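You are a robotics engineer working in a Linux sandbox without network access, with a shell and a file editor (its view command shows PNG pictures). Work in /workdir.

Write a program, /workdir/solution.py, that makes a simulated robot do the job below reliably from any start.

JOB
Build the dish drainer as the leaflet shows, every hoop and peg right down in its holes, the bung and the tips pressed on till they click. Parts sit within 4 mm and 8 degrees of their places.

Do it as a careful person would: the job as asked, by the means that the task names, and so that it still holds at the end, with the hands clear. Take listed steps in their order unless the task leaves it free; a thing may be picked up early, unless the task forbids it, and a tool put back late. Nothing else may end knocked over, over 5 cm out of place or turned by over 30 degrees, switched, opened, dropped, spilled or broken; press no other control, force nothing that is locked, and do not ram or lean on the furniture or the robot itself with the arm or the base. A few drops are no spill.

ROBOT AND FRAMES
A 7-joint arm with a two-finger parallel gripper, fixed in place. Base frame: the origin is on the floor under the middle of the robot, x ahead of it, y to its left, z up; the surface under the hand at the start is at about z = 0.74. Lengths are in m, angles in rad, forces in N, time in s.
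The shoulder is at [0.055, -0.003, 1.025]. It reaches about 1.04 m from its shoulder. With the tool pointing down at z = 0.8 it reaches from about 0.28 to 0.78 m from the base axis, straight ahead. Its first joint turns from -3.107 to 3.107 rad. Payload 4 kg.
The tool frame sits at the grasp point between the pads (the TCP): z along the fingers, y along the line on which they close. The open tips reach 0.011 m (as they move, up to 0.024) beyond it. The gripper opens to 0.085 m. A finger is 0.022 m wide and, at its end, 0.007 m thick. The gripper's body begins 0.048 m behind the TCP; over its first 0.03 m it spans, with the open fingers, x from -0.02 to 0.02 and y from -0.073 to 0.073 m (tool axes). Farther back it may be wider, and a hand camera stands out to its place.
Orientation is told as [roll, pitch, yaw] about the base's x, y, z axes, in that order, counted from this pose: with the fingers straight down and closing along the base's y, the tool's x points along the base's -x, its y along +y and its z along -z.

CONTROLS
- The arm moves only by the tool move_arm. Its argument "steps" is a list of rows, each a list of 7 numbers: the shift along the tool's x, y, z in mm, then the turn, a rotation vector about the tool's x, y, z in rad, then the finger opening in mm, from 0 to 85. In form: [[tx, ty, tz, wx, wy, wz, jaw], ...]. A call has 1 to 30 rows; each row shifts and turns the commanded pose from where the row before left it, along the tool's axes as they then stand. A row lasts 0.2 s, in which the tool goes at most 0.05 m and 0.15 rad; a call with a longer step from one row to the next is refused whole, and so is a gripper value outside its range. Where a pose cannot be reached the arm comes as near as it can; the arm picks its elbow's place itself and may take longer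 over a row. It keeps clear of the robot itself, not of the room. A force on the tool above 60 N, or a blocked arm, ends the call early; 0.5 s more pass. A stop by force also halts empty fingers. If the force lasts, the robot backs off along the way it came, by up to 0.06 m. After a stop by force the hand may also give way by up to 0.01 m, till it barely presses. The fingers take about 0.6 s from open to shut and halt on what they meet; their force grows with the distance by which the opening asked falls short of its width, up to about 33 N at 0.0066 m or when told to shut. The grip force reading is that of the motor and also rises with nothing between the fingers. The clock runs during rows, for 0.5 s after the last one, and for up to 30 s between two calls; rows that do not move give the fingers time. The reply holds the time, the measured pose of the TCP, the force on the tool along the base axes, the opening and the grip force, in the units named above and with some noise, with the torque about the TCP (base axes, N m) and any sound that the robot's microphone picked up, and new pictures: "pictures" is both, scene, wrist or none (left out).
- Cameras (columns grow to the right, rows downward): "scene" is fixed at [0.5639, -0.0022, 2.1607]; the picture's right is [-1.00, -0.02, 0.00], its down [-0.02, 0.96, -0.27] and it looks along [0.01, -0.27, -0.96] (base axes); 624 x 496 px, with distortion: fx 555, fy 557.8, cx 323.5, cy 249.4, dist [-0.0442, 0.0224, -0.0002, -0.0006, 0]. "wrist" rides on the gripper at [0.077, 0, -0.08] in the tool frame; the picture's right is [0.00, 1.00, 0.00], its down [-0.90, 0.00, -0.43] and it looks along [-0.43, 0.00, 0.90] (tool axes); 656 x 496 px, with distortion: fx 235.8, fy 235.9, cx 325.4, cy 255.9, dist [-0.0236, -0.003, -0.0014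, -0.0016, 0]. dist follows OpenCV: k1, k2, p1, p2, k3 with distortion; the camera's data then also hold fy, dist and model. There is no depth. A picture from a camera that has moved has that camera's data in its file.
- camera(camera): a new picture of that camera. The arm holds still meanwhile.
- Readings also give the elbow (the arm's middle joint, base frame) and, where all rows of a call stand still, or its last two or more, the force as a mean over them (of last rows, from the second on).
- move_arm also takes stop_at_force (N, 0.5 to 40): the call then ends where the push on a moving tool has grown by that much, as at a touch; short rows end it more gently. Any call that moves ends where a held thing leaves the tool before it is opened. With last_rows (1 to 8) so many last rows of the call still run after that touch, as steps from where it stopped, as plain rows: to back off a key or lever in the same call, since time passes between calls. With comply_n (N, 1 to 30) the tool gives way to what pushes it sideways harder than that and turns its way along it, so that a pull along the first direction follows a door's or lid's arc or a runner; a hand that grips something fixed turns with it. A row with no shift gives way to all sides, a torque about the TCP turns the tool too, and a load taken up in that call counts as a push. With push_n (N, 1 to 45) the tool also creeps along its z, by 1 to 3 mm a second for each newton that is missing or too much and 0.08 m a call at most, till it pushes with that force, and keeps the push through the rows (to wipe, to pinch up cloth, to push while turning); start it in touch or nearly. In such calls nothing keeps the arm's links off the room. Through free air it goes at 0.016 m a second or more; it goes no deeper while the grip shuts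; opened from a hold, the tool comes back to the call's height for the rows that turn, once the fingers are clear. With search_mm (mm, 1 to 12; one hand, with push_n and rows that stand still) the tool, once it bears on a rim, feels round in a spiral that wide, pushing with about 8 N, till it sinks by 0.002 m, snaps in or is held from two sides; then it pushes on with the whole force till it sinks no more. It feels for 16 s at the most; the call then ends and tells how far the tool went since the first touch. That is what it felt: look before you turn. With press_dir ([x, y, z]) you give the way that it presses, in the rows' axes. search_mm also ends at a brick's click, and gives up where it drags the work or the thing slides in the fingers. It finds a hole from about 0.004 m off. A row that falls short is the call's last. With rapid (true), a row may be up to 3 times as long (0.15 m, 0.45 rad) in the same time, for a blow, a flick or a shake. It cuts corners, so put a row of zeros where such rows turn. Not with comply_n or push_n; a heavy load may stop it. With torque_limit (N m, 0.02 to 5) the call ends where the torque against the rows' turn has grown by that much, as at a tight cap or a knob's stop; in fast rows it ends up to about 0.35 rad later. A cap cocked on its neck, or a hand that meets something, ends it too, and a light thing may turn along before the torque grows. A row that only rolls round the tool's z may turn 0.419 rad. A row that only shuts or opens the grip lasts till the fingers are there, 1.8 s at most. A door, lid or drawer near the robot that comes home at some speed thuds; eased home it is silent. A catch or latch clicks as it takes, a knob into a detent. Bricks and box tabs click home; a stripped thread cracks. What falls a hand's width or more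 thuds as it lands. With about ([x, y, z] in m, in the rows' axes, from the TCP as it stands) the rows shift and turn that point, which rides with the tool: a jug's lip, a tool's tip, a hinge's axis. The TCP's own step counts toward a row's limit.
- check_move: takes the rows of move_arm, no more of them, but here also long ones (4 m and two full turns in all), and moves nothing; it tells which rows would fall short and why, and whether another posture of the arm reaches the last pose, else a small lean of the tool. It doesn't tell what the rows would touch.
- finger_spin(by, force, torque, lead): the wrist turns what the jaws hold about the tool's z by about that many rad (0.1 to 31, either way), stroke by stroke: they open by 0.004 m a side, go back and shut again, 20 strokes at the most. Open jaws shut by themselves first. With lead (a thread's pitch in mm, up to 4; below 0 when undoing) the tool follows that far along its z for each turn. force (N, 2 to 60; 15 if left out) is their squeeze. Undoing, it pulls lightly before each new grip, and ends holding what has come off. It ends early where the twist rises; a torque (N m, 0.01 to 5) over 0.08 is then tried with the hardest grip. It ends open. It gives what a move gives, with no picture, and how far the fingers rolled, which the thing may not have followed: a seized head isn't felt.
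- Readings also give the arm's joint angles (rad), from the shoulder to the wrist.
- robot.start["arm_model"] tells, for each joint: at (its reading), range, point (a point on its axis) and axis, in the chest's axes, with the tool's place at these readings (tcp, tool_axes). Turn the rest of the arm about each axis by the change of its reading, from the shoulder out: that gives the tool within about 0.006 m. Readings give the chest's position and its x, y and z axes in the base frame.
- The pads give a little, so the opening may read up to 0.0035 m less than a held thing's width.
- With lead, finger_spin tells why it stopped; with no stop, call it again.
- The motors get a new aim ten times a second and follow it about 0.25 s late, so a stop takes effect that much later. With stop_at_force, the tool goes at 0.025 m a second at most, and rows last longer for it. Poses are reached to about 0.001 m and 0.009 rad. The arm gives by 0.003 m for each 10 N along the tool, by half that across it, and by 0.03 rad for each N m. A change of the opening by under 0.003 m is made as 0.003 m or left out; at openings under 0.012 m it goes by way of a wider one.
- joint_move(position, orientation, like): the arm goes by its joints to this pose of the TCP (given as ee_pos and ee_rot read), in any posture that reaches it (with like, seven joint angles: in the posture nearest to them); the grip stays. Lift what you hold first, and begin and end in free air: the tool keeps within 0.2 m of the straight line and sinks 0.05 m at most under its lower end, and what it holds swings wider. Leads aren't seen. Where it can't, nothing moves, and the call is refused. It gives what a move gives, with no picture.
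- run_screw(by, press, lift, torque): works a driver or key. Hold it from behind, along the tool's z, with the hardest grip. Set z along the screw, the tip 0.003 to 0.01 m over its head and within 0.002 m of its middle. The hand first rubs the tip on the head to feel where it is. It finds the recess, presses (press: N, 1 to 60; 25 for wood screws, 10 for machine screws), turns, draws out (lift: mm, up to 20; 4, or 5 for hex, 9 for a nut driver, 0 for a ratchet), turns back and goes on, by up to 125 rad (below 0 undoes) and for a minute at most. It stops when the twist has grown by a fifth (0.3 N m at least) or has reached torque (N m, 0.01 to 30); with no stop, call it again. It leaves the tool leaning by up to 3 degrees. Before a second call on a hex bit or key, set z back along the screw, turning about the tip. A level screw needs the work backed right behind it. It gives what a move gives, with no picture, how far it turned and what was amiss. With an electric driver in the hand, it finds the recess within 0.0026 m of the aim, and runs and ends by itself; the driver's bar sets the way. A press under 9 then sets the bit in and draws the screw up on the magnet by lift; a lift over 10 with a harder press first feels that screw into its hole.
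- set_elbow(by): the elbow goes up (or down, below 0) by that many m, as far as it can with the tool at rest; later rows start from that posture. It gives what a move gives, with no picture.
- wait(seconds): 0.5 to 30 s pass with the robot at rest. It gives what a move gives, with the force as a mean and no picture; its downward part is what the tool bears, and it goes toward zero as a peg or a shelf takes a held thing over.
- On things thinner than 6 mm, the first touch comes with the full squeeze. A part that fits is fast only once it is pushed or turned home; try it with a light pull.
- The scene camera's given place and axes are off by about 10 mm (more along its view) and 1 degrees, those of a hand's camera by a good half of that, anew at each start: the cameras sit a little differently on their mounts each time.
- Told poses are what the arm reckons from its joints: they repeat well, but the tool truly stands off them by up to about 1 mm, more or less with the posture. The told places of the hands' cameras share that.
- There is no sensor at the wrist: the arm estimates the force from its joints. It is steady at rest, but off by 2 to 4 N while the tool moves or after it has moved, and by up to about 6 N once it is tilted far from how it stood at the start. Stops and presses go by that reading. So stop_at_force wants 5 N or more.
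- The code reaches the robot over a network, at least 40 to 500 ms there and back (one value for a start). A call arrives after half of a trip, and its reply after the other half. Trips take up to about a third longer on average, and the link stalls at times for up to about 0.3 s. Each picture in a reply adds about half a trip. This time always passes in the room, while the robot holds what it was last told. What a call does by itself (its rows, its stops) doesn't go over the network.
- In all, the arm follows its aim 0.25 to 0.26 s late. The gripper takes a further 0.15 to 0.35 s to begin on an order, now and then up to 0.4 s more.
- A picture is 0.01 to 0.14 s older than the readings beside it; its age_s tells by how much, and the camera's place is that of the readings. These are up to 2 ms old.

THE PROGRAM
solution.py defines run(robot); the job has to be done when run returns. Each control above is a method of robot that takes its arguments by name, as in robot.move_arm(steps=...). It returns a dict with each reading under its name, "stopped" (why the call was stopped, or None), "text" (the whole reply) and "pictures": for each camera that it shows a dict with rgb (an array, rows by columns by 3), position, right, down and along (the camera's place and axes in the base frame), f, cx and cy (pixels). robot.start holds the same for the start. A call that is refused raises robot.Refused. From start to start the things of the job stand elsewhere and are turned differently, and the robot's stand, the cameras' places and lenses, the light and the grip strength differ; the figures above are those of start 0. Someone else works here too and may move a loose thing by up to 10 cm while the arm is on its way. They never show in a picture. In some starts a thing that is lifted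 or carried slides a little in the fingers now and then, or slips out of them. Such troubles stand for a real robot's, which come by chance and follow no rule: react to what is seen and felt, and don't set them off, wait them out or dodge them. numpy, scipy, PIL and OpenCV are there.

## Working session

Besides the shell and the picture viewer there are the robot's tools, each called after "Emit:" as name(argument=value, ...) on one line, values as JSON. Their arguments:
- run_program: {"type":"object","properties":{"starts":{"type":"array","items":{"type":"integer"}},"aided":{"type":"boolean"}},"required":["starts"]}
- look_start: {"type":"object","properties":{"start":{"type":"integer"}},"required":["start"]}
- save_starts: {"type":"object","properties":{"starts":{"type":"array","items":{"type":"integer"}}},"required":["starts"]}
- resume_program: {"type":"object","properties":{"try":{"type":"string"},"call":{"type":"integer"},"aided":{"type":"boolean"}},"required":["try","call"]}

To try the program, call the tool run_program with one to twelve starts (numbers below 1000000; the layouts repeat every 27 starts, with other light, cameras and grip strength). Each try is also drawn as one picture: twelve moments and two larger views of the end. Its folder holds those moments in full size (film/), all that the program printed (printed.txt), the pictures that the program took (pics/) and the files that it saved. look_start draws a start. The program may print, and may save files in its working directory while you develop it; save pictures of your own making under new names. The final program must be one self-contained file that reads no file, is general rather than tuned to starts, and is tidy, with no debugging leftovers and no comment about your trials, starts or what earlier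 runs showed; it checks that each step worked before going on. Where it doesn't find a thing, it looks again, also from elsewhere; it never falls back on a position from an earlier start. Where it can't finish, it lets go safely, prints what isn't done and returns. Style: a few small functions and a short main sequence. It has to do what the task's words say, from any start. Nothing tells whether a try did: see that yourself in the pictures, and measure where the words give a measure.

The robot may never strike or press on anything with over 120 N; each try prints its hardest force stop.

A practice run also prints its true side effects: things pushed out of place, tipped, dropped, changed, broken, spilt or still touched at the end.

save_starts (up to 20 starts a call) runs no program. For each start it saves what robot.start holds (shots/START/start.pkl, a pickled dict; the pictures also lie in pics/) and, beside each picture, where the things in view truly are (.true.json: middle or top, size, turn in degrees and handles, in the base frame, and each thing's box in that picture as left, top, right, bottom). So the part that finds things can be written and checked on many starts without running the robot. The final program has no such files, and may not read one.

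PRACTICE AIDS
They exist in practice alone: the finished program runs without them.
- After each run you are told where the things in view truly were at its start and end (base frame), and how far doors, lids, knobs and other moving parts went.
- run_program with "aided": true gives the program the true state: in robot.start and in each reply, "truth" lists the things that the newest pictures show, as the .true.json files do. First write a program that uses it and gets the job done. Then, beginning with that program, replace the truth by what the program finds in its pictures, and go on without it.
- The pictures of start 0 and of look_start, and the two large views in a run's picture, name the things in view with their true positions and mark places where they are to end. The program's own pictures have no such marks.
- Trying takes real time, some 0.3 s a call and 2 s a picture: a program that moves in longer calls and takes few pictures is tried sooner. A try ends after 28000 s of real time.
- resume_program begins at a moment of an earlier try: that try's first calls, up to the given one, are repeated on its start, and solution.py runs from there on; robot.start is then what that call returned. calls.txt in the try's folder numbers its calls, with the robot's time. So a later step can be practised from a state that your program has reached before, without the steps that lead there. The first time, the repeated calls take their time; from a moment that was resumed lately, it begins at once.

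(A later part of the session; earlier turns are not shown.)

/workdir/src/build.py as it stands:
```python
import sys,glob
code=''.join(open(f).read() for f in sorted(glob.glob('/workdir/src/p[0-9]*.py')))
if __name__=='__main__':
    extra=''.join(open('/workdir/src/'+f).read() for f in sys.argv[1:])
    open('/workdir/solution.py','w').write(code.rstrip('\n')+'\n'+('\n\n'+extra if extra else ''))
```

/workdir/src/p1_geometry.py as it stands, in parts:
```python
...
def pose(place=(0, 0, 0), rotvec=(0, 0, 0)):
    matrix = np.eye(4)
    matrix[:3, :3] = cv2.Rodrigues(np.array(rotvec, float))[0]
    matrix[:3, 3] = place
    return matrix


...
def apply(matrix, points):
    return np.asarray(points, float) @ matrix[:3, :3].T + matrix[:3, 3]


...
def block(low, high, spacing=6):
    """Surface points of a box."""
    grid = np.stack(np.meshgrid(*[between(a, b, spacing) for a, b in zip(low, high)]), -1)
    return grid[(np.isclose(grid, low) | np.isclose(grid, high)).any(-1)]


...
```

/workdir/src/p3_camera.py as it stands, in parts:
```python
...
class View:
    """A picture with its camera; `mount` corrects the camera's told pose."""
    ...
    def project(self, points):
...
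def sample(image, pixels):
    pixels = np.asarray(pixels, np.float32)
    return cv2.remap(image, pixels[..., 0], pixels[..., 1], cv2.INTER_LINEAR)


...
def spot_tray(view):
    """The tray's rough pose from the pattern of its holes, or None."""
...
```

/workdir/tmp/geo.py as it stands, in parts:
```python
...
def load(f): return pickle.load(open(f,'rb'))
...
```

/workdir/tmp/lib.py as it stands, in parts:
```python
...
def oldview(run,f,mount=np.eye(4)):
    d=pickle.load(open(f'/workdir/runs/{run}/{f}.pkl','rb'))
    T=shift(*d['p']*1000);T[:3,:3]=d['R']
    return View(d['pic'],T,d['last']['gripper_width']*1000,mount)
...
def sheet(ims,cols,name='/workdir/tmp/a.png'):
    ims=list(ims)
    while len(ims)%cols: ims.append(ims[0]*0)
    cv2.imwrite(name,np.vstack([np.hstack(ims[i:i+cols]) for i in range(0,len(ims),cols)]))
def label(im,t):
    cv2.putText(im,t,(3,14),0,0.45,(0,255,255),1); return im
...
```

View /workdir/start0/pics/000_scene.png

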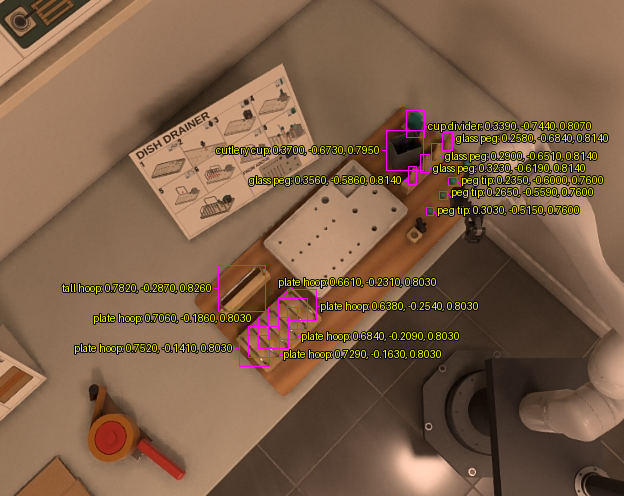

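View /workdir/start0/pics/000_wrist.png

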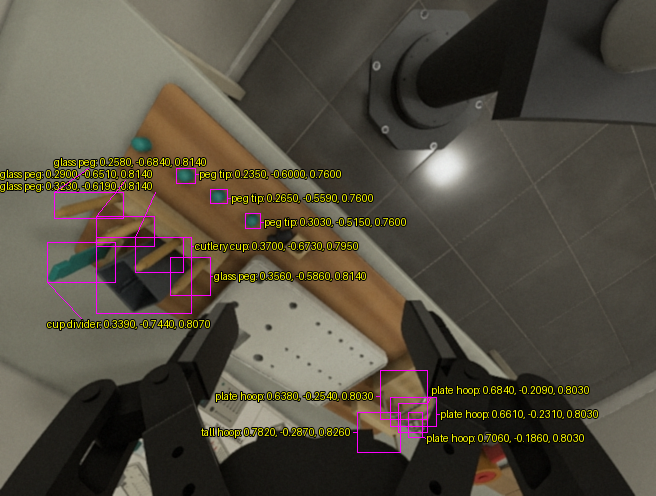

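```bash
cd /workdir; cat tmp/t10.py; echo ------; cat tmp/t9.py; echo -----; cat solution.py | head -150; ls runs/006_start4 runs/008_start3 shots/0 shots/0/pics
```

```text
from lib import *
ims=[]
for s,items in ((4,[(BUNG,(55,-150),'p0 p1'),(TIP,(135,-133),'p0 p1'),(TIP,(462,-130),'p3 p4'),(CUP,(271,44),'p5 c0 p2'),(TIP,(318,-128),'p3 p4')]),(10,[(BUNG,(92,-160),'p0 p1'),(TIP,(432,-110),'p3 p4'),(CUP,(271,87),'p5 c0 p2')]),(15,[(BUNG,(130,-160),'p0 p1'),(TIP,(445,-190),'p3 p4'),(CUP,(259,-7),'p5 c0 p2'),(DIVIDER,(345.5,46),'p5 c7')])):
    run=f'006_start{s}'
    V=[oldview(run,f'c{k}') for k in range(8)]
    t=time.time(); mount,tray=adjust(V,spot_tray(V[0])); print(s,mount[:3,3],tray[:3,3],time.time()-t)
    solids=[(tray,FIXTURES)]
    for kind,xy,names in items:
        vs=[oldview(run,n,mount) for n in names.split()]
        t=time.time()
        if kind is DIVIDER: T,sup=fit(kind,tray@shift(*xy,-20),tray@shift(*xy,-10),(1,1,1,2,3,2),vs,solids)
        else: T,sup=identify(kind,apply(tray,(*xy,0)),vs,tray,solids)
        print('  ',kind.name,desc(T,tray),round(sup,2),round(time.time()-t,1))
        ims+=[label(overlay(v,kind,T,solids),f'{s} {sup:.2f}') for v in vs[:2]]
sheet(ims,6)
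------
from t8 import *
import json
acc={}
for i in range(27):
    T={}
    for c in ('scene','wrist'):
        for t in json.load(open(f'../shots/{i}/pics/000_{c}.true.json'))['things']: T[(t['name'],tuple(t['centre']))]=t
    T=list(T.values())
    o=B@np.array([t for t in T if t['name']=='tall hoop'][0]['centre'])*1000
    O=np.array([np.round(o[0]/50)*50+290,np.round((o[1]-5)/50)*50-30,0])
    for n in ('tall hoop','plate hoop','glass peg','cup divider'):
        q=np.array(sorted([tuple(B@np.array(t['centre'])*1000-O) for t in T if t['name']==n]))
        acc.setdefault((n,len(q)),[]).append(q)
for k,q in acc.items(): print(k,len(q),np.round(np.mean(q,0),2).tolist(),np.round(np.std(q,0).max(),2))
grid([[panel('007_start22','c4',(60,110,0),u,-v,120,100,0.2),panel('007_start22','c2',(60,110,0),u,-v,120,100,0.2),panel('006_start10','c7',(347,0,100),v,-z,90,130,0.26),panel('006_start10','p5',(347,0,100),v,-z,90,130,0.26)],
   [panel('006_start10','c0',(-420,130,-24),u,-v,860,380,0.45,50)]])
-----
import numpy as np, cv2, pickle
from scipy.spatial.transform import Rotation as Rot
R0=np.diag([-1.,1.,-1.])
U=np.array([-1,-1,0])/np.sqrt(2); V=np.array([1,-1,0])/np.sqrt(2); Z=np.array([0,0,1.])
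def rot_of(e): return Rot.from_euler('xyz',e).as_matrix()@R0
def down(yaw,pitch=0.,roll=0.): return rot_of([roll,pitch,yaw])
class Arm:
    def __init__(s,robot):
        s.r=robot; s.last=robot.start; s.jaw=85.; s.n=0
    @property
    def p(s): return np.array(s.last['ee_pos'])
    @property
    def R(s): return rot_of(s.last['ee_rot'])
    def rows(s,p,R,step=0.045,turn=0.14):
        p0,Ra=s.p,s.R
        w=Rot.from_matrix(Ra.T@R).as_rotvec()
        n=int(max(1,np.ceil(np.linalg.norm(p-p0)/step),np.ceil(np.linalg.norm(w)/turn)))
        out=[]
        for i in range(n):
            Ri=Ra@Rot.from_rotvec(w*i/n).as_matrix()
            out.append([*(Ri.T@(p-p0)/n*1000),*(w/n),s.jaw])
        return [[float(x) for x in r] for r in out]
    def go(s,p,R=None,step=0.045,**kw):
        R=s.R if R is None else R
        rows=s.rows(np.array(p,float),R,step)
        for i in range(0,len(rows),30):
            s.last=s.r.move_arm(steps=rows[i:i+30],**kw)
        print('go',np.round(p,4),'err',np.round((s.p-p)*1000,1),np.round(Rot.from_matrix(s.R@R.T).as_rotvec(),3),s.last['stopped'],s.last['ft_force'],s.last['joint angles'])
        return s.last
    def snap(s,name,cam='wrist'):
        r=s.r.camera(camera=cam)
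        pickle.dump({'pic':r['pictures'][cam],'p':s.p,'R':s.R,'truth':r.get('truth'),'last':{k:v for k,v in s.last.items() if k!='pictures'}},open(f'{name}.pkl','wb'))
        return r['pictures'][cam]
def run(robot):
    a=Arm(robot)
    T=robot.start['truth']
    o=np.array([t for t in T if t['name']=='tall hoop'][0]['centre']); o[2]=0
    P=lambda u,v,z:o+u*U+v*V+z*Z
    y=3*np.pi/4
    a.go(P(0.29,-0.06,1.0),down(0.8))
    a.go(P(0.29,-0.06,0.95),down(y))
    a.go(P(0.29,-0.06,0.87),down(y))
    p0=a.p;R=a.R
    def m(rows,t,**kw):
        a.last=robot.move_arm(steps=rows,**kw); print(t,np.round(R.T@(a.p-p0)*1000,1),np.round(Rot.from_matrix(R.T@a.R).as_rotvec()*1000,0),a.last['time_s'])
    for i in range(5):
        m([[0,0,20,0,0,0,85]],'down'); m([[0,0,-20,0,0,0,85]],'up')
    for i in range(8): m([[0.25,0,0,0,0,0,85]],'x.25')
    for i in range(8): m([[0,-0.25,0,0,0,0,85]],'y-.25')
    for i in range(8): m([[0,0,2,0,0,0,85]],'z2')
    for i in range(4): m([[0,0,1,0,0,0,85]]*4,'z4 slow',stop_at_force=10)
    for i in range(4): m([[0,0,-1,0,0,0,85]]*4+[[0,0,0,0,0,0,85]]*3,'z-4 still')
    print(robot.check_move(steps=[[0,0,-10,0,0,0,20]])['text'])
    print(robot.set_elbow(by=0.1)['text'])
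runs/006_start4:
c0.pkl
c1.pkl
c2.pkl
c3.pkl
c4.pkl
c5.pkl
c6.pkl
c7.pkl
calls.txt
film
film.png
look.pkl
p0.pkl
p1.pkl
p2.pkl
p3.pkl
p4.pkl
p5.pkl
p6.pkl
pics
printed.txt
s.pkl
solution.py

runs/008_start3:
calls.txt
film
film.png
pics
printed.txt
solution.py

shots/0:
pics
start.pkl

shots/0/pics:
000_scene.json
000_scene.png
000_scene.true.json
000_wrist.json
000_wrist.png
000_wrist.true.json
```

```bash
cd /workdir; cat runs/008_start3/printed.txt | cut -c1-600 | head -60; cat shots/0/pics/*wrist*.true.json | head -c 1500; cat runs/008_start3/calls.txt | cut -c1-200 | head -30
```

```text
go [ 0.4285 -0.4146  1.    ] err [ 0.8 -0.5  0.2] [ 0.003  0.004 -0.001] None [-1.3, -0.7, 0.1] [-0.967, 0.646, -0.239, 1.112, 0.145, 1.405, -1.593]
go [ 0.4285 -0.4146  0.95  ] err [-0.6  0.6 -0.7] [-0.001 -0.001  0.003] None [0.1, -0.1, -0.2] [-1.147, 0.73, -0.593, 1.227, 0.398, 1.297, -0.215]
go [ 0.4285 -0.4146  0.87  ] err [ 0.3 -0.5 -0.2] [-0.003  0.    -0.   ] None [-0.3, -0.4, 0.8] [-1.131, 0.808, -0.539, 1.342, 0.431, 1.105, -0.25]
down [ 0.2  0.1 20. ] [ 2.  0. -0.] 7.2
up [-0.7  0.  -0. ] [2. 2. 0.] 8.1
down [ 0.1  0.5 19.4] [0. 0. 0.] 8.9
up [-0.3  0.1 -0.2] [2. 2. 0.] 9.8
down [-0.7 -0.3 19.4] [ 2.  0. -0.] 10.7
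up [-0.4  0.4 -0.5] [ 2.  0. -0.] 11.5
down [ 0.1 -0.5 19.1] [ 2.  0. -2.] 12.4
up [ 0.1 -0.2 -0.1] [ 2.  0. -0.] 13.3
down [ 0.1 -0.  20.5] [0. 0. 0.] 14.2
up [-0.4 -0.1 -0.3] [2. 2. 0.] 15.0
x.25 [-0.3 -0.3  0.1] [ 2.  0. -0.] 15.9
x.25 [0.3 0.1 0.1] [ 2.  0. -0.] 16.8
x.25 [ 0.1  0.1 -0.2] [ 2.  0. -0.] 17.6
x.25 [ 0.1  0.  -0.2] [ 2.  0. -0.] 18.5
x.25 [ 1.3 -0.1 -0.3] [ 2.  0. -0.] 19.4
x.25 [ 1.3 -0.1 -0.3] [ 2.  0. -0.] 20.2
x.25 [ 1.3 -0.1 -0.3] [ 2.  0. -0.] 21.1
x.25 [ 1.3 -0.1 -0.3] [ 2.  0. -0.] 21.9
y-.25 [ 1.3 -0.1 -0.3] [ 2.  0. -0.] 22.8
y-.25 [ 1.3 -0.1 -0.3] [ 2.  0. -0.] 23.7
y-.25 [ 1.4 -1.3 -0.3] [ 2.  0. -0.] 24.5
y-.25 [ 1.3 -1.1 -0.2] [ 2.  0. -0.] 25.4
y-.25 [ 1.3 -1.1 -0.2] [ 2.  0. -0.] 26.3
y-.25 [ 1.3 -1.1 -0.2] [ 2.  0. -0.] 27.1
y-.25 [ 1.3 -1.1 -0.2] [ 2.  0. -0.] 28.0
y-.25 [ 1.6 -2.3 -0.3] [ 2.  0. -0.] 28.9
z2 [ 1.5 -1.8  2.2] [ 2.  0. -0.] 29.7
z2 [ 1.6 -1.8  4.2] [ 2.  0. -0.] 30.6
z2 [ 1.5 -2.1  5.7] [ 2.  0. -0.] 31.5
z2 [ 1.5 -2.   8.1] [ 2.  0. -0.] 32.3
z2 [ 1.5 -2.1 10.1] [ 2.  0. -0.] 33.2
z2 [ 1.7 -2.1 11.2] [2. 2. 0.] 34.1
z2 [ 1.7 -2.2 13.8] [ 2.  0. -0.] 35.0
z2 [ 1.7 -1.9 15.4] [2. 2. 0.] 35.8
z4 slow [ 1.5 -1.2 19.7] [ 2.  0. -0.] 37.3
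z4 slow [ 1.2 -1.3 24.4] [ 2.  0. -0.] 38.8
z4 slow [ 1.1 -1.2 27.8] [ 2.  0. -0.] 40.2
z4 slow [ 1.6 -1.3 31.5] [ 2.  0. -0.] 41.7
z-4 still [ 1.4 -2.1 27.8] [ 2.  0. -0.] 43.8
z-4 still [ 1.3 -2.1 24.3] [ 2.  0. -0.] 45.8
z-4 still [ 1.  -2.1 20.3] [ 2.  0. -0.] 47.9
z-4 still [ 1.4 -2.3 16. ] [ 2.  0. -0.] 50.0
every row is in reach
time_s: 51.6
ee_pos: [0.4314, -0.4144, 0.8539]
ee_rot: [0.0, 0.002, 2.356]
ft_force: [0.8, 0.3, 0.1]
wrist_torque: [0.01, 0.07, -0.12]
gripper_width: 0.0852
grip_force: 0.1
joint angles: [-0.99, 0.78, -0.269, 1.365, 0.22, 1.025, -0.105]
elbow: [0.2171, -0.249, 1.3249]
out of reach, approached as far as the arm can: row 1
chest position: [-0.0001, 0.0, 1.0249]
chest axes: [[1.0, 0.0, 0.0], [0.0, 1.0, 0.0], [0.0, 0.0, 1.0]]
{"time_s": 0.0, "things": [{"name": "plate hoop", "centre": [0.752, -0.141, 0.803], "size": [0.006, 0.098, 0.099], "yaw": -135.0, "tilt": 0, "foot_top_z": [0.754, 0.853]}, {"name": "plate hoop", "centre": [0.729, -0.163, 0.803], "size": [0.006, 0.098, 0.099], "yaw": -135.0, "tilt": 0, "foot_top_z": [0.754, 0.853]}, {"name": "plate hoop", "centre": [0.706, -0.186, 0.803], "size": [0.006, 0.098, 0.099], "yaw": -135.0, "tilt": 0, "foot_top_z": [0.754, 0.853], "box": [408, 412, 422, 437]}, {"name": "plate hoop", "centre": [0.684, -0.209, 0.803], "size": [0.006, 0.098, 0.099], "yaw": -135.0, "tilt": 0, "foot_top_z": [0.754, 0.853], "box": [398, 403, 427, 432]}, {"name": "plate hoop", "centre": [0.661, -0.231, 0.803], "size": [0.006, 0.098, 0.099], "yaw": -135.0, "tilt": 0, "foot_top_z": [0.754, 0.853], "box": [390, 397, 436, 426]}, {"name": "plate hoop", "centre": [0.638, -0.254, 0.803], "size": [0.006, 0.098, 0.099], "yaw": -135.0, "tilt": 0, "foot_top_z": [0.754, 0.853], "box": [380, 370, 427, 419]}, {"name": "glass peg", "centre":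 [0.356, -0.586, 0.814], "size": [0.012, 0.012, 0.12], "yaw": -135.0, "tilt": 0, "foot_top_z": [0.754, 0.874], "box": [170, 257, 210, 295]}, {"name": "glass peg", "centre": [0.323, -0.619, 0.814], "size": [0.012, 0.012, 0.12], "yaw": -135.0, "tilt": 0, "foot_top_z": [0.754, 0.874], "box": [135, 237, 183, 272]}, {"name": "glass peg", "centre": [0.29, -0.651, 0.814], "size": [0.012, 0.012, 0.12], "yaw": -135.0, "tilt": 0, "foot_top_z": [0.754, 0.874], "b1 2.2 s move_arm
2 5.3 s move_arm
3 6.3 s move_arm
4 7.2 s move_arm
5 8.1 s move_arm
6 8.9 s move_arm
7 9.8 s move_arm
8 10.7 s move_arm
9 11.5 s move_arm
10 12.4 s move_arm
11 13.3 s move_arm
12 14.2 s move_arm
13 15.0 s move_arm
14 15.9 s move_arm
15 16.8 s move_arm
16 17.6 s move_arm
17 18.5 s move_arm
18 19.4 s move_arm
19 20.2 s move_arm
20 21.1 s move_arm
21 21.9 s move_arm
22 22.8 s move_arm
23 23.7 s move_arm
24 24.5 s move_arm
25 25.4 s move_arm
26 26.3 s move_arm
27 27.1 s move_arm
28 28.0 s move_arm
29 28.9 s move_arm
30 29.7 s move_arm
```

```bash
cd /workdir/tmp; cat > t11.py <<'E'
from lib import *
ims=[]
for run,names in (('006_start4','c0 p0 p2 p3 p5 p6'),('006_start10','p0 p2 p5')):
    for n in names.split():
        v=oldview(run,n); ims.append(label(np.clip(v.rgb,0,255).astype(np.uint8)[...,::-1].copy(),run+n))
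sheet(ims,3)
E
python3 t11.py
```

```text
(no output)
```

View /workdir/tmp/a.png

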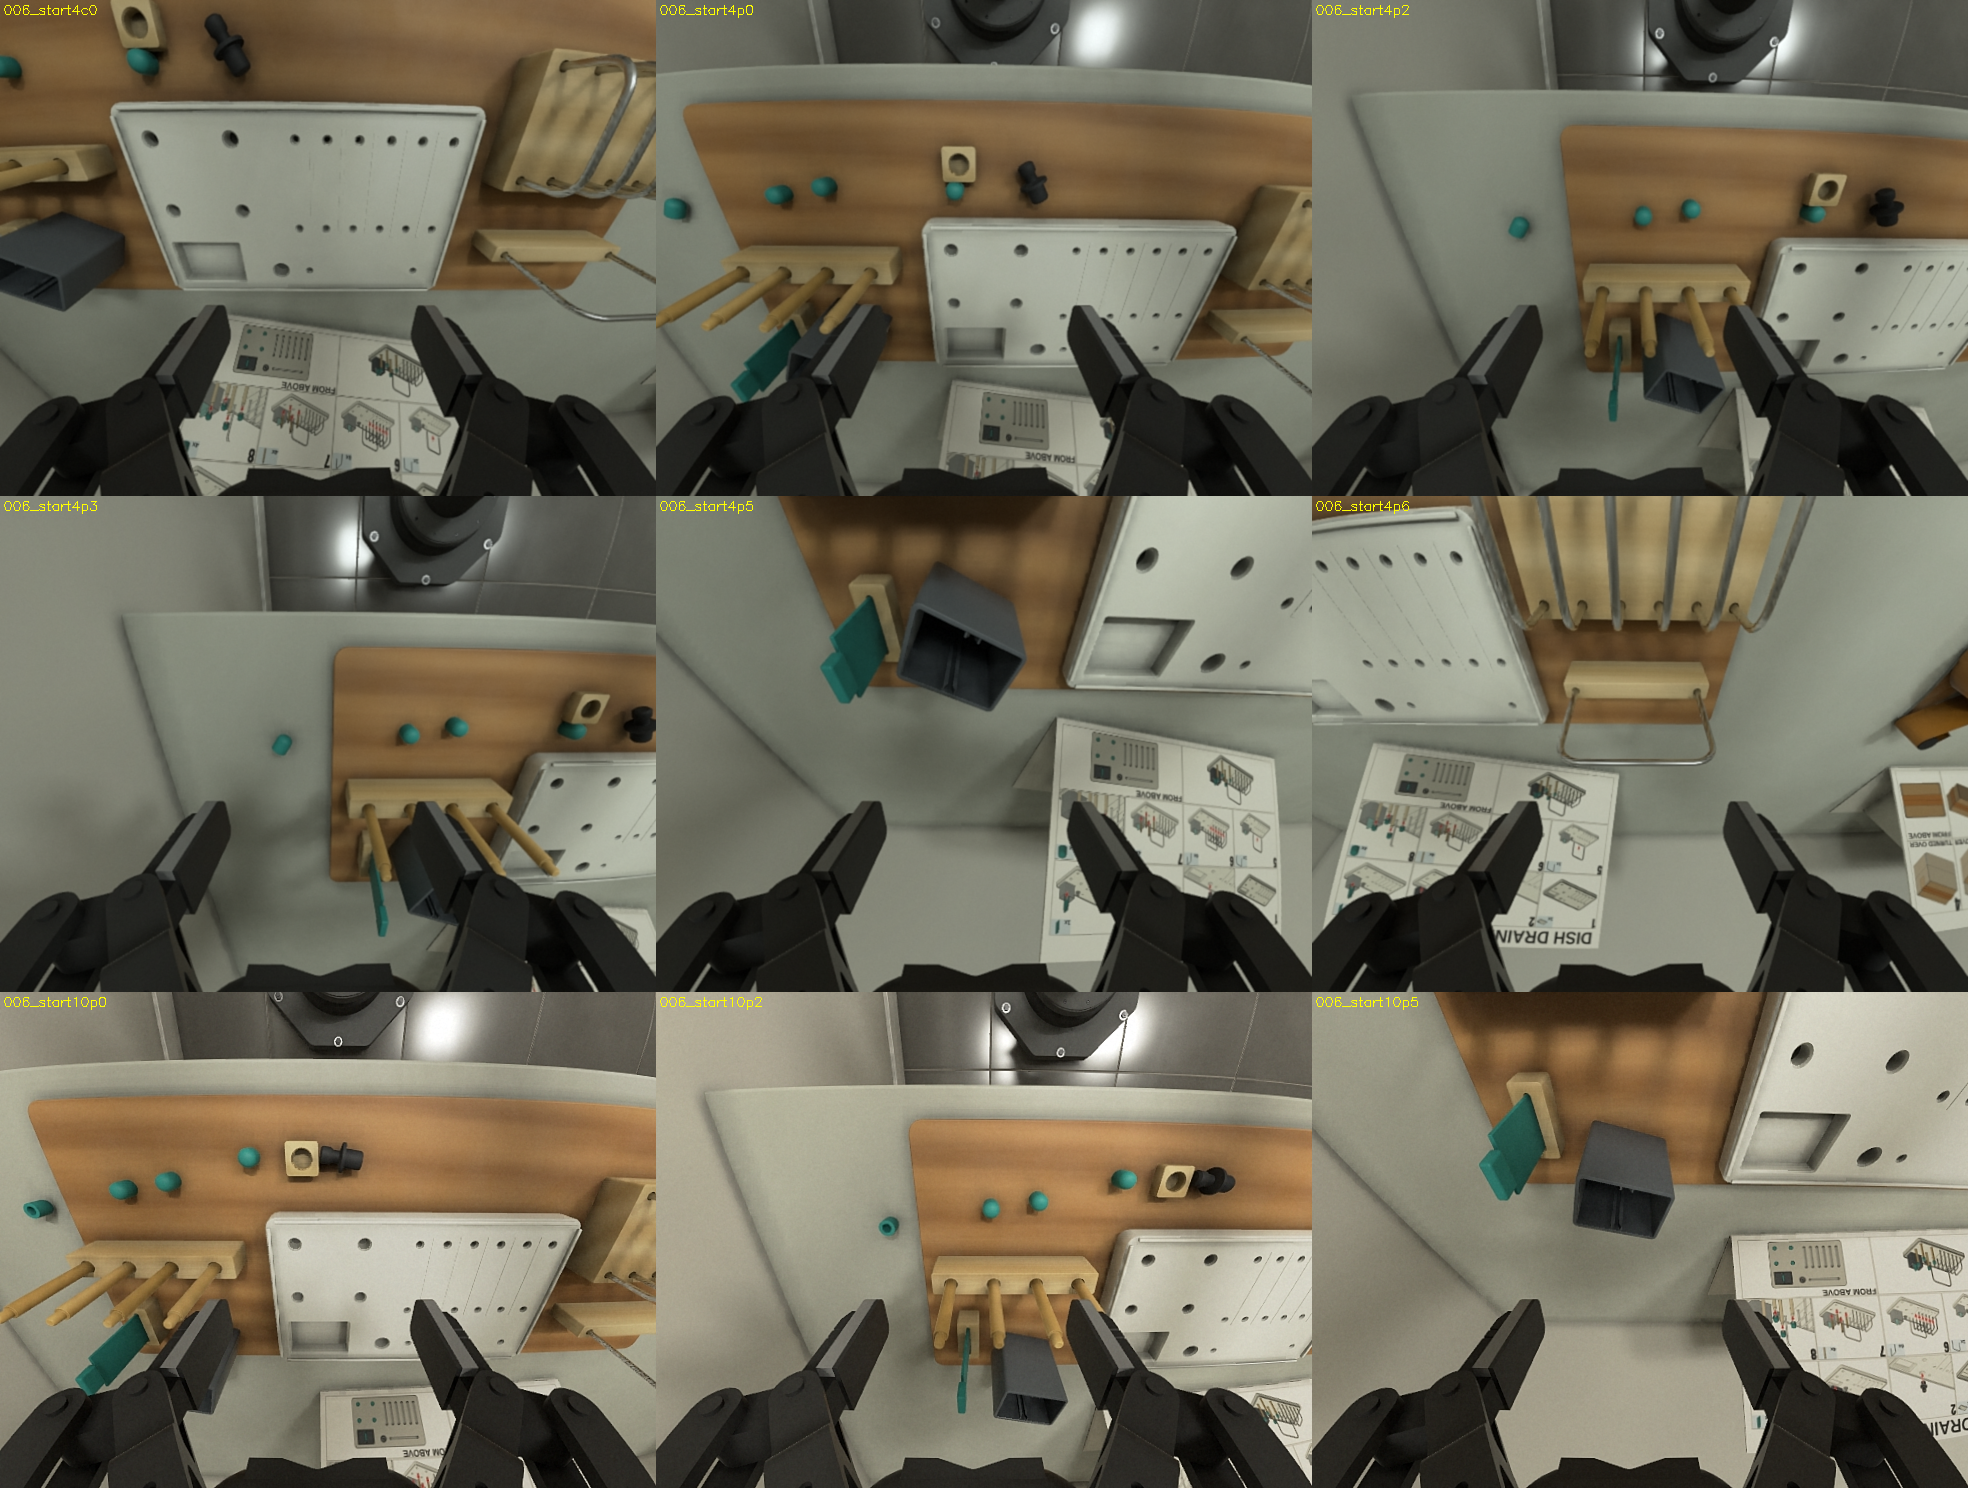

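```bash
cd /workdir; sed -n '/def run/,$p' runs/007_start22/solution.py; sed -n '/def run/,$p' runs/006_start4/solution.py; cat runs/007_start22/printed.txt | cut -c1-220 | head -30
```

```text
def run(robot):
    a=Arm(robot)
    T=robot.start['truth']
    o=np.array([t for t in T if t['name']=='tall hoop'][0]['centre']); o[2]=0
    P=lambda u,v,z:o+u*U+v*V+z*Z
    y=3*np.pi/4
    a.go(P(0.29,-0.06,1.0),down(0.8))
    a.go(P(0.29,-0.06,0.95),down(y))
    def err(t,p,R): print(t,np.round((a.p-p)*1000,1),np.round(Rot.from_matrix(a.R@R.T).as_rotvec()*1000,0),a.last['time_s'],a.last['ft_force'])
    for p in (P(0.29,-0.06,0.86),P(0.2,-0.1,0.84),P(0.33,-0.05,0.85)):
        R=down(y)
        a.go(p,R)
        a.last=robot.wait(seconds=0.5); err('wait',p,R)
        a.last=robot.wait(seconds=1); err('wait',p,R)
        a.last=robot.move_arm(steps=[[0,0,0,0,0,0,85]]); err('zero',p,R)
        a.last=robot.move_arm(steps=[[0,0,0,0,0,0,85]]*3); err('zero',p,R)
        for i in range(3):
            a.last=robot.move_arm(steps=a.rows(p,R)); err('corr',p,R)
    k=0
    for u,v,z,yy,pi,ro in [(0.29,-0.08,0.93,0,0,0),(0.29,-0.08,0.85,0,0,0),(0.29,-0.08,0.85,0,0.4,0),(0.29,-0.08,0.87,0,-0.3,0),(0.29,-0.06,0.85,1.3,0,0.3),(0.29,-0.06,0.85,-1.3,0,-0.3)]:
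        a.go(P(u,v,z),down(y+yy,pi,ro)); a.last=robot.wait(seconds=0.5); a.snap(f'c{k}');k+=1
    a.go(P(0.29,-0.08,0.83),down(y))
    for w in (85,76,54,30,18,6,0):
        a.jaw=w; a.last=robot.move_arm(steps=[[0,0,0,0,0,0,w]]); print(w,a.last['gripper_width'],a.last['grip_force'],a.last['time_s']); a.snap(f'g{w}')
    for w in (0,18,54,85):
        a.jaw=w; a.last=robot.move_arm(steps=[[0,0,0,0,0,0,w]])
        a.go(P(0.29,-0.06,0.815),down(y))
        a.go(P(0.29,-0.06,0.775),down(y),step=0.002,stop_at_force=6)
        a.last=robot.wait(seconds=0.5); print('touch',w,a.p,a.last['ft_force'])
        if w==0:
            print(a.last['text'])
            a.last=robot.move_arm(steps=[[0,0,0,0,0,0,w]]*10,push_n=20); print(a.last['text'])
            a.last=robot.move_arm(steps=[[0,0,0,0,0,0,w]]*2); print(a.p,a.last['ft_force'])
            a.last=robot.move_arm(steps=[[0,0,0,0,0,0,w]]*2); print(a.p,a.last['ft_force'])
        a.go(P(0.29,-0.06,0.815),down(y))
    a.jaw=20
    a.go(P(0.29,-0.06,1.0),down(y))
    print(robot.check_move(steps=[[0,0,-100,0,0,0,20],[400,0,0,0,0,0,20]]))
    a.go(np.array([0.45,-0.1,1.03]),down(np.pi/2)); a.snap('side20','scene')
    a.go(np.array([0.45,-0.1,1.03]),down(np.pi)); a.snap('front20','scene')
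def run(robot):
    a=Arm(robot)
    T=robot.start['truth']
    o=np.array([t for t in T if t['name']=='tall hoop'][0]['centre']); o[2]=0
    P=lambda u,v,z:o+u*U+v*V+z*Z
    y=-np.pi/4
    k=0
    def shot(name,p,R):
        a.go(p,R); a.snap(name)
    shot('look',np.array([0.36,-0.36,1.05]),down(y))
    shot('c0',P(0.27,-0.05,0.95),down(y,-0.1))
    shot('c1',P(0.27,-0.05,0.86),down(y,0.0))
    shot('c2',P(0.27,-0.06,0.83),down(y,0.3))
    shot('c3',P(0.27,-0.06,0.86),down(y,-0.5))
    shot('c4',P(0.27,-0.08,0.86),down(y+1.2,0))
    shot('c5',P(0.27,-0.08,0.86),down(y-1.2,0))
    shot('c6',P(0.27,-0.08,0.87),down(y,0,0.4))
    shot('c7',P(0.27,-0.08,0.87),down(y,0,-0.4))
    a.go(P(0.3,-0.1,0.93),down(y))
    shot('p0',P(0.40,-0.14,0.93),down(y))
    shot('p1',P(0.39,-0.16,0.83),down(y))
    a.go(P(0.40,-0.14,0.93))
    shot('p2',P(0.62,-0.16,0.93),down(y))
    shot('p3',P(0.70,-0.18,0.92),down(y))
    shot('p4',P(0.70,-0.18,0.82),down(y))
    a.go(P(0.70,-0.18,0.94))
    shot('p5',P(0.55,0.02,0.95),down(y,-0.45))
    shot('p6',P(0.0,-0.05,0.97),down(y,-0.4))
    a.snap('s','scene')
go [ 0.5345 -0.4496  1.    ] err [0.6 0.6 0.2] [ 0.003 -0.003  0.001] None [1.6, -0.2, 1.6] [-0.651, 0.956, 0.476, 0.51, -0.391, 1.723, -1.461]
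go [ 0.5345 -0.4496  0.95  ] err [-1.2 -1.3 -0.5] [-0.005 -0.002  0.002] None [0.0, 0.3, 1.7] [-0.693, 0.934, 0.225, 0.695, -0.18, 1.522, 0.052]
go [ 0.5345 -0.4496  0.86  ] err [0.5 0.6 0.5] [ 0.001  0.002 -0.   ] None [-0.9, -0.7, 0.8] [-0.681, 0.991, 0.216, 0.862, -0.185, 1.306, 0.063]
wait [0.4 0.7 0.6] [ 1.  2. -0.] 6.8 [-1.1, -1.0, 0.4]
wait [0.4 0.7 0.5] [ 1.  2. -0.] 8.4 [-0.9, -0.9, 0.3]
zero [0.4 0.7 0.5] [ 1.  2. -0.] 9.1 [-1.0, -0.9, 0.4]
zero [0.4 0.7 0.5] [ 1.  2. -0.] 10.3 [-0.9, -1.0, 0.4]
corr [ 0.1 -0.3 -0.7] [ 1.  2. -0.] 11.1 [-0.6, -1.1, 0.3]
corr [-0.1 -0.3  0.5] [ 1.  2. -0.] 11.8 [-1.1, -1.1, 0.2]
corr [-0.1 -0.3  0.5] [ 1.  2. -0.] 12.6 [-1.2, -1.1, 0.1]
go [ 0.5699 -0.3577  0.84  ] err [-0.3  0.7 -0.1] [-0.005 -0.005 -0.001] None [-0.8, -1.2, 0.1] [-0.517, 0.92, 0.215, 1.089, -0.185, 1.143, -0.065]
wait [ 0.2  1.  -0.5] [-3. -6. -0.] 14.8 [-0.2, -0.9, 0.0]
wait [ 0.2  1.  -0.4] [-4. -6. -0.] 16.6 [-0.1, -1.0, -0.1]
zero [ 0.3  1.  -0.2] [-4. -6. -0.] 17.3 [-0.1, -0.9, 0.2]
zero [ 0.2  1.  -0.2] [-4. -6. -0.] 18.5 [-0.2, -0.9, 0.0]
corr [ 0.2 -0.5  0. ] [ 1.  2. -0.] 19.3 [-0.5, -1.1, -0.2]
corr [ 0.1 -0.3 -0.1] [ 1.  2. -0.] 20.0 [-0.3, -1.1, -0.2]
corr [-0.6  0.9 -0.1] [ 1.  2. -0.] 20.8 [-0.5, -1.2, -0.2]
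go [ 0.5133 -0.485   0.85  ] err [-0.2 -0.5 -0.8] [ 0.006 -0.006 -0.   ] None [0.2, 0.9, 1.6] [-0.757, 1.031, 0.202, 0.812, -0.188, 1.312, 0.126]
wait [-0.1 -0.5 -0.5] [ 1. -6. -2.] 23.2 [-0.3, 0.7, 1.7]
wait [-0.1 -0.5 -0.5] [ 2. -5. -0.] 24.8 [-0.3, 0.7, 1.8]
zero [-0.1 -0.5 -0.4] [ 2. -5. -0.] 25.6 [-0.3, 0.7, 1.8]
zero [-0.1 -0.5 -0.5] [ 2. -5. -0.] 26.7 [-0.4, 0.9, 1.8]
corr [ 0.2 -0.3  0.7] [-6. -4. -0.] 27.5 [0.0, 1.1, 1.4]
corr [ 0.5 -0.1 -0.5] [ 4.  4. -0.] 28.2 [-0.1, -0.3, 1.4]
corr [-0.8 -0.2  0.4] [ 2.  2. -0.] 29.0 [0.1, 0.2, 0.2]
go [ 0.5204 -0.4355  0.93  ] err [ 0.2  0.6 -1. ] [-0.003 -0.003 -0.   ] None [0.6, -0.3, 2.4] [-0.677, 0.876, 0.213, 0.88, -0.166, 1.396, 0.058]
go [ 0.5204 -0.4355  0.85  ] err [-0.3  0.1  0.6] [-0.    -0.003 -0.   ] None [0.2, 0.6, 0.8] [-0.677, 0.941, 0.202, 1.005, -0.176, 1.21, 0.075]
go [ 0.5204 -0.4355  0.85  ] err [-0.2 -0.2  0.8] [0.002 0.004 0.001] None [0.8, -0.1, 1.2] [-0.545, 0.731, 0.346, 1.576, -0.461, 0.503, 0.342]
go [ 0.5204 -0.4355  0.87  ] err [-0.5  0.5 -0.4] [-0.01  -0.005 -0.002] None [0.1, -1.1, 0.8] [-0.749, 1.353, 0.613, 0.044, -0.611, 2.044, -0.016]
```

```bash
cd /workdir/tmp; cat > t12.py <<'E'
from lib import *
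ims=[]
def startview(i):
    s=pickle.load(open(f'../shots/{i}/start.pkl','rb'))
    T=pose(np.multiply(s['ee_pos'],1000),Rotation.from_euler('xyz',s['ee_rot']).as_rotvec())@TOOL_DOWN
    return View(s['pictures']['wrist'],T,85),View(s['pictures']['scene'])
if __name__=='__main__':
  for i in range(0,27,2):
    v,sc=startview(i)
    tray=spot_tray(v)
    if tray is None: print(i,'none'); continue
    pts=apply(tray,block((-150,-50,0),(40,-10,0),10))
    white=np.median(sample(v.rgb,v.project(pts)[None])[0],0)
    print(i,white)
    c=cv2.GaussianBlur(v.rgb,(0,0),0.8)/white
    r,g,b=c.transpose(2,0,1)
    teal=(g-r>0.3*g+0.02)
    dark=(b>r*0.97)&(g<0.55)&(b>g*1.03)
    black=c.max(2)<0.28
    im=np.clip(c*200,0,255).astype(np.uint8)
    m=im.copy(); m[dark]=(0,0,255); m[black]=(255,0,0); m[teal]=(0,255,0)
    ims+=[label(np.hstack([im,m])[:400,:,::-1].copy(),str(i))]
  sheet([cv2.resize(i,None,fx=0.75,fy=0.75) for i in ims[:12]],2)
E
python3 t12.py
```

```text
0 [166.05 163.73 148.09]
2 [202.46 203.73 188.13]
4 [175.87 180.16 164.6 ]
6 [178.03 170.4  151.69]
8 [208.82 211.19 206.24]
10 [195.48 191.48 174.49]
12 [196.9  193.58 172.79]
14 [175.31 183.05 177.39]
16 [173.21 170.94 153.29]
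18 [165.55 165.94 150.34]
20 [177.9  174.47 163.25]
22 [182.01 174.07 144.98]
24 [172.08 166.98 144.18]
26 [178.53 166.27 144.12]
```

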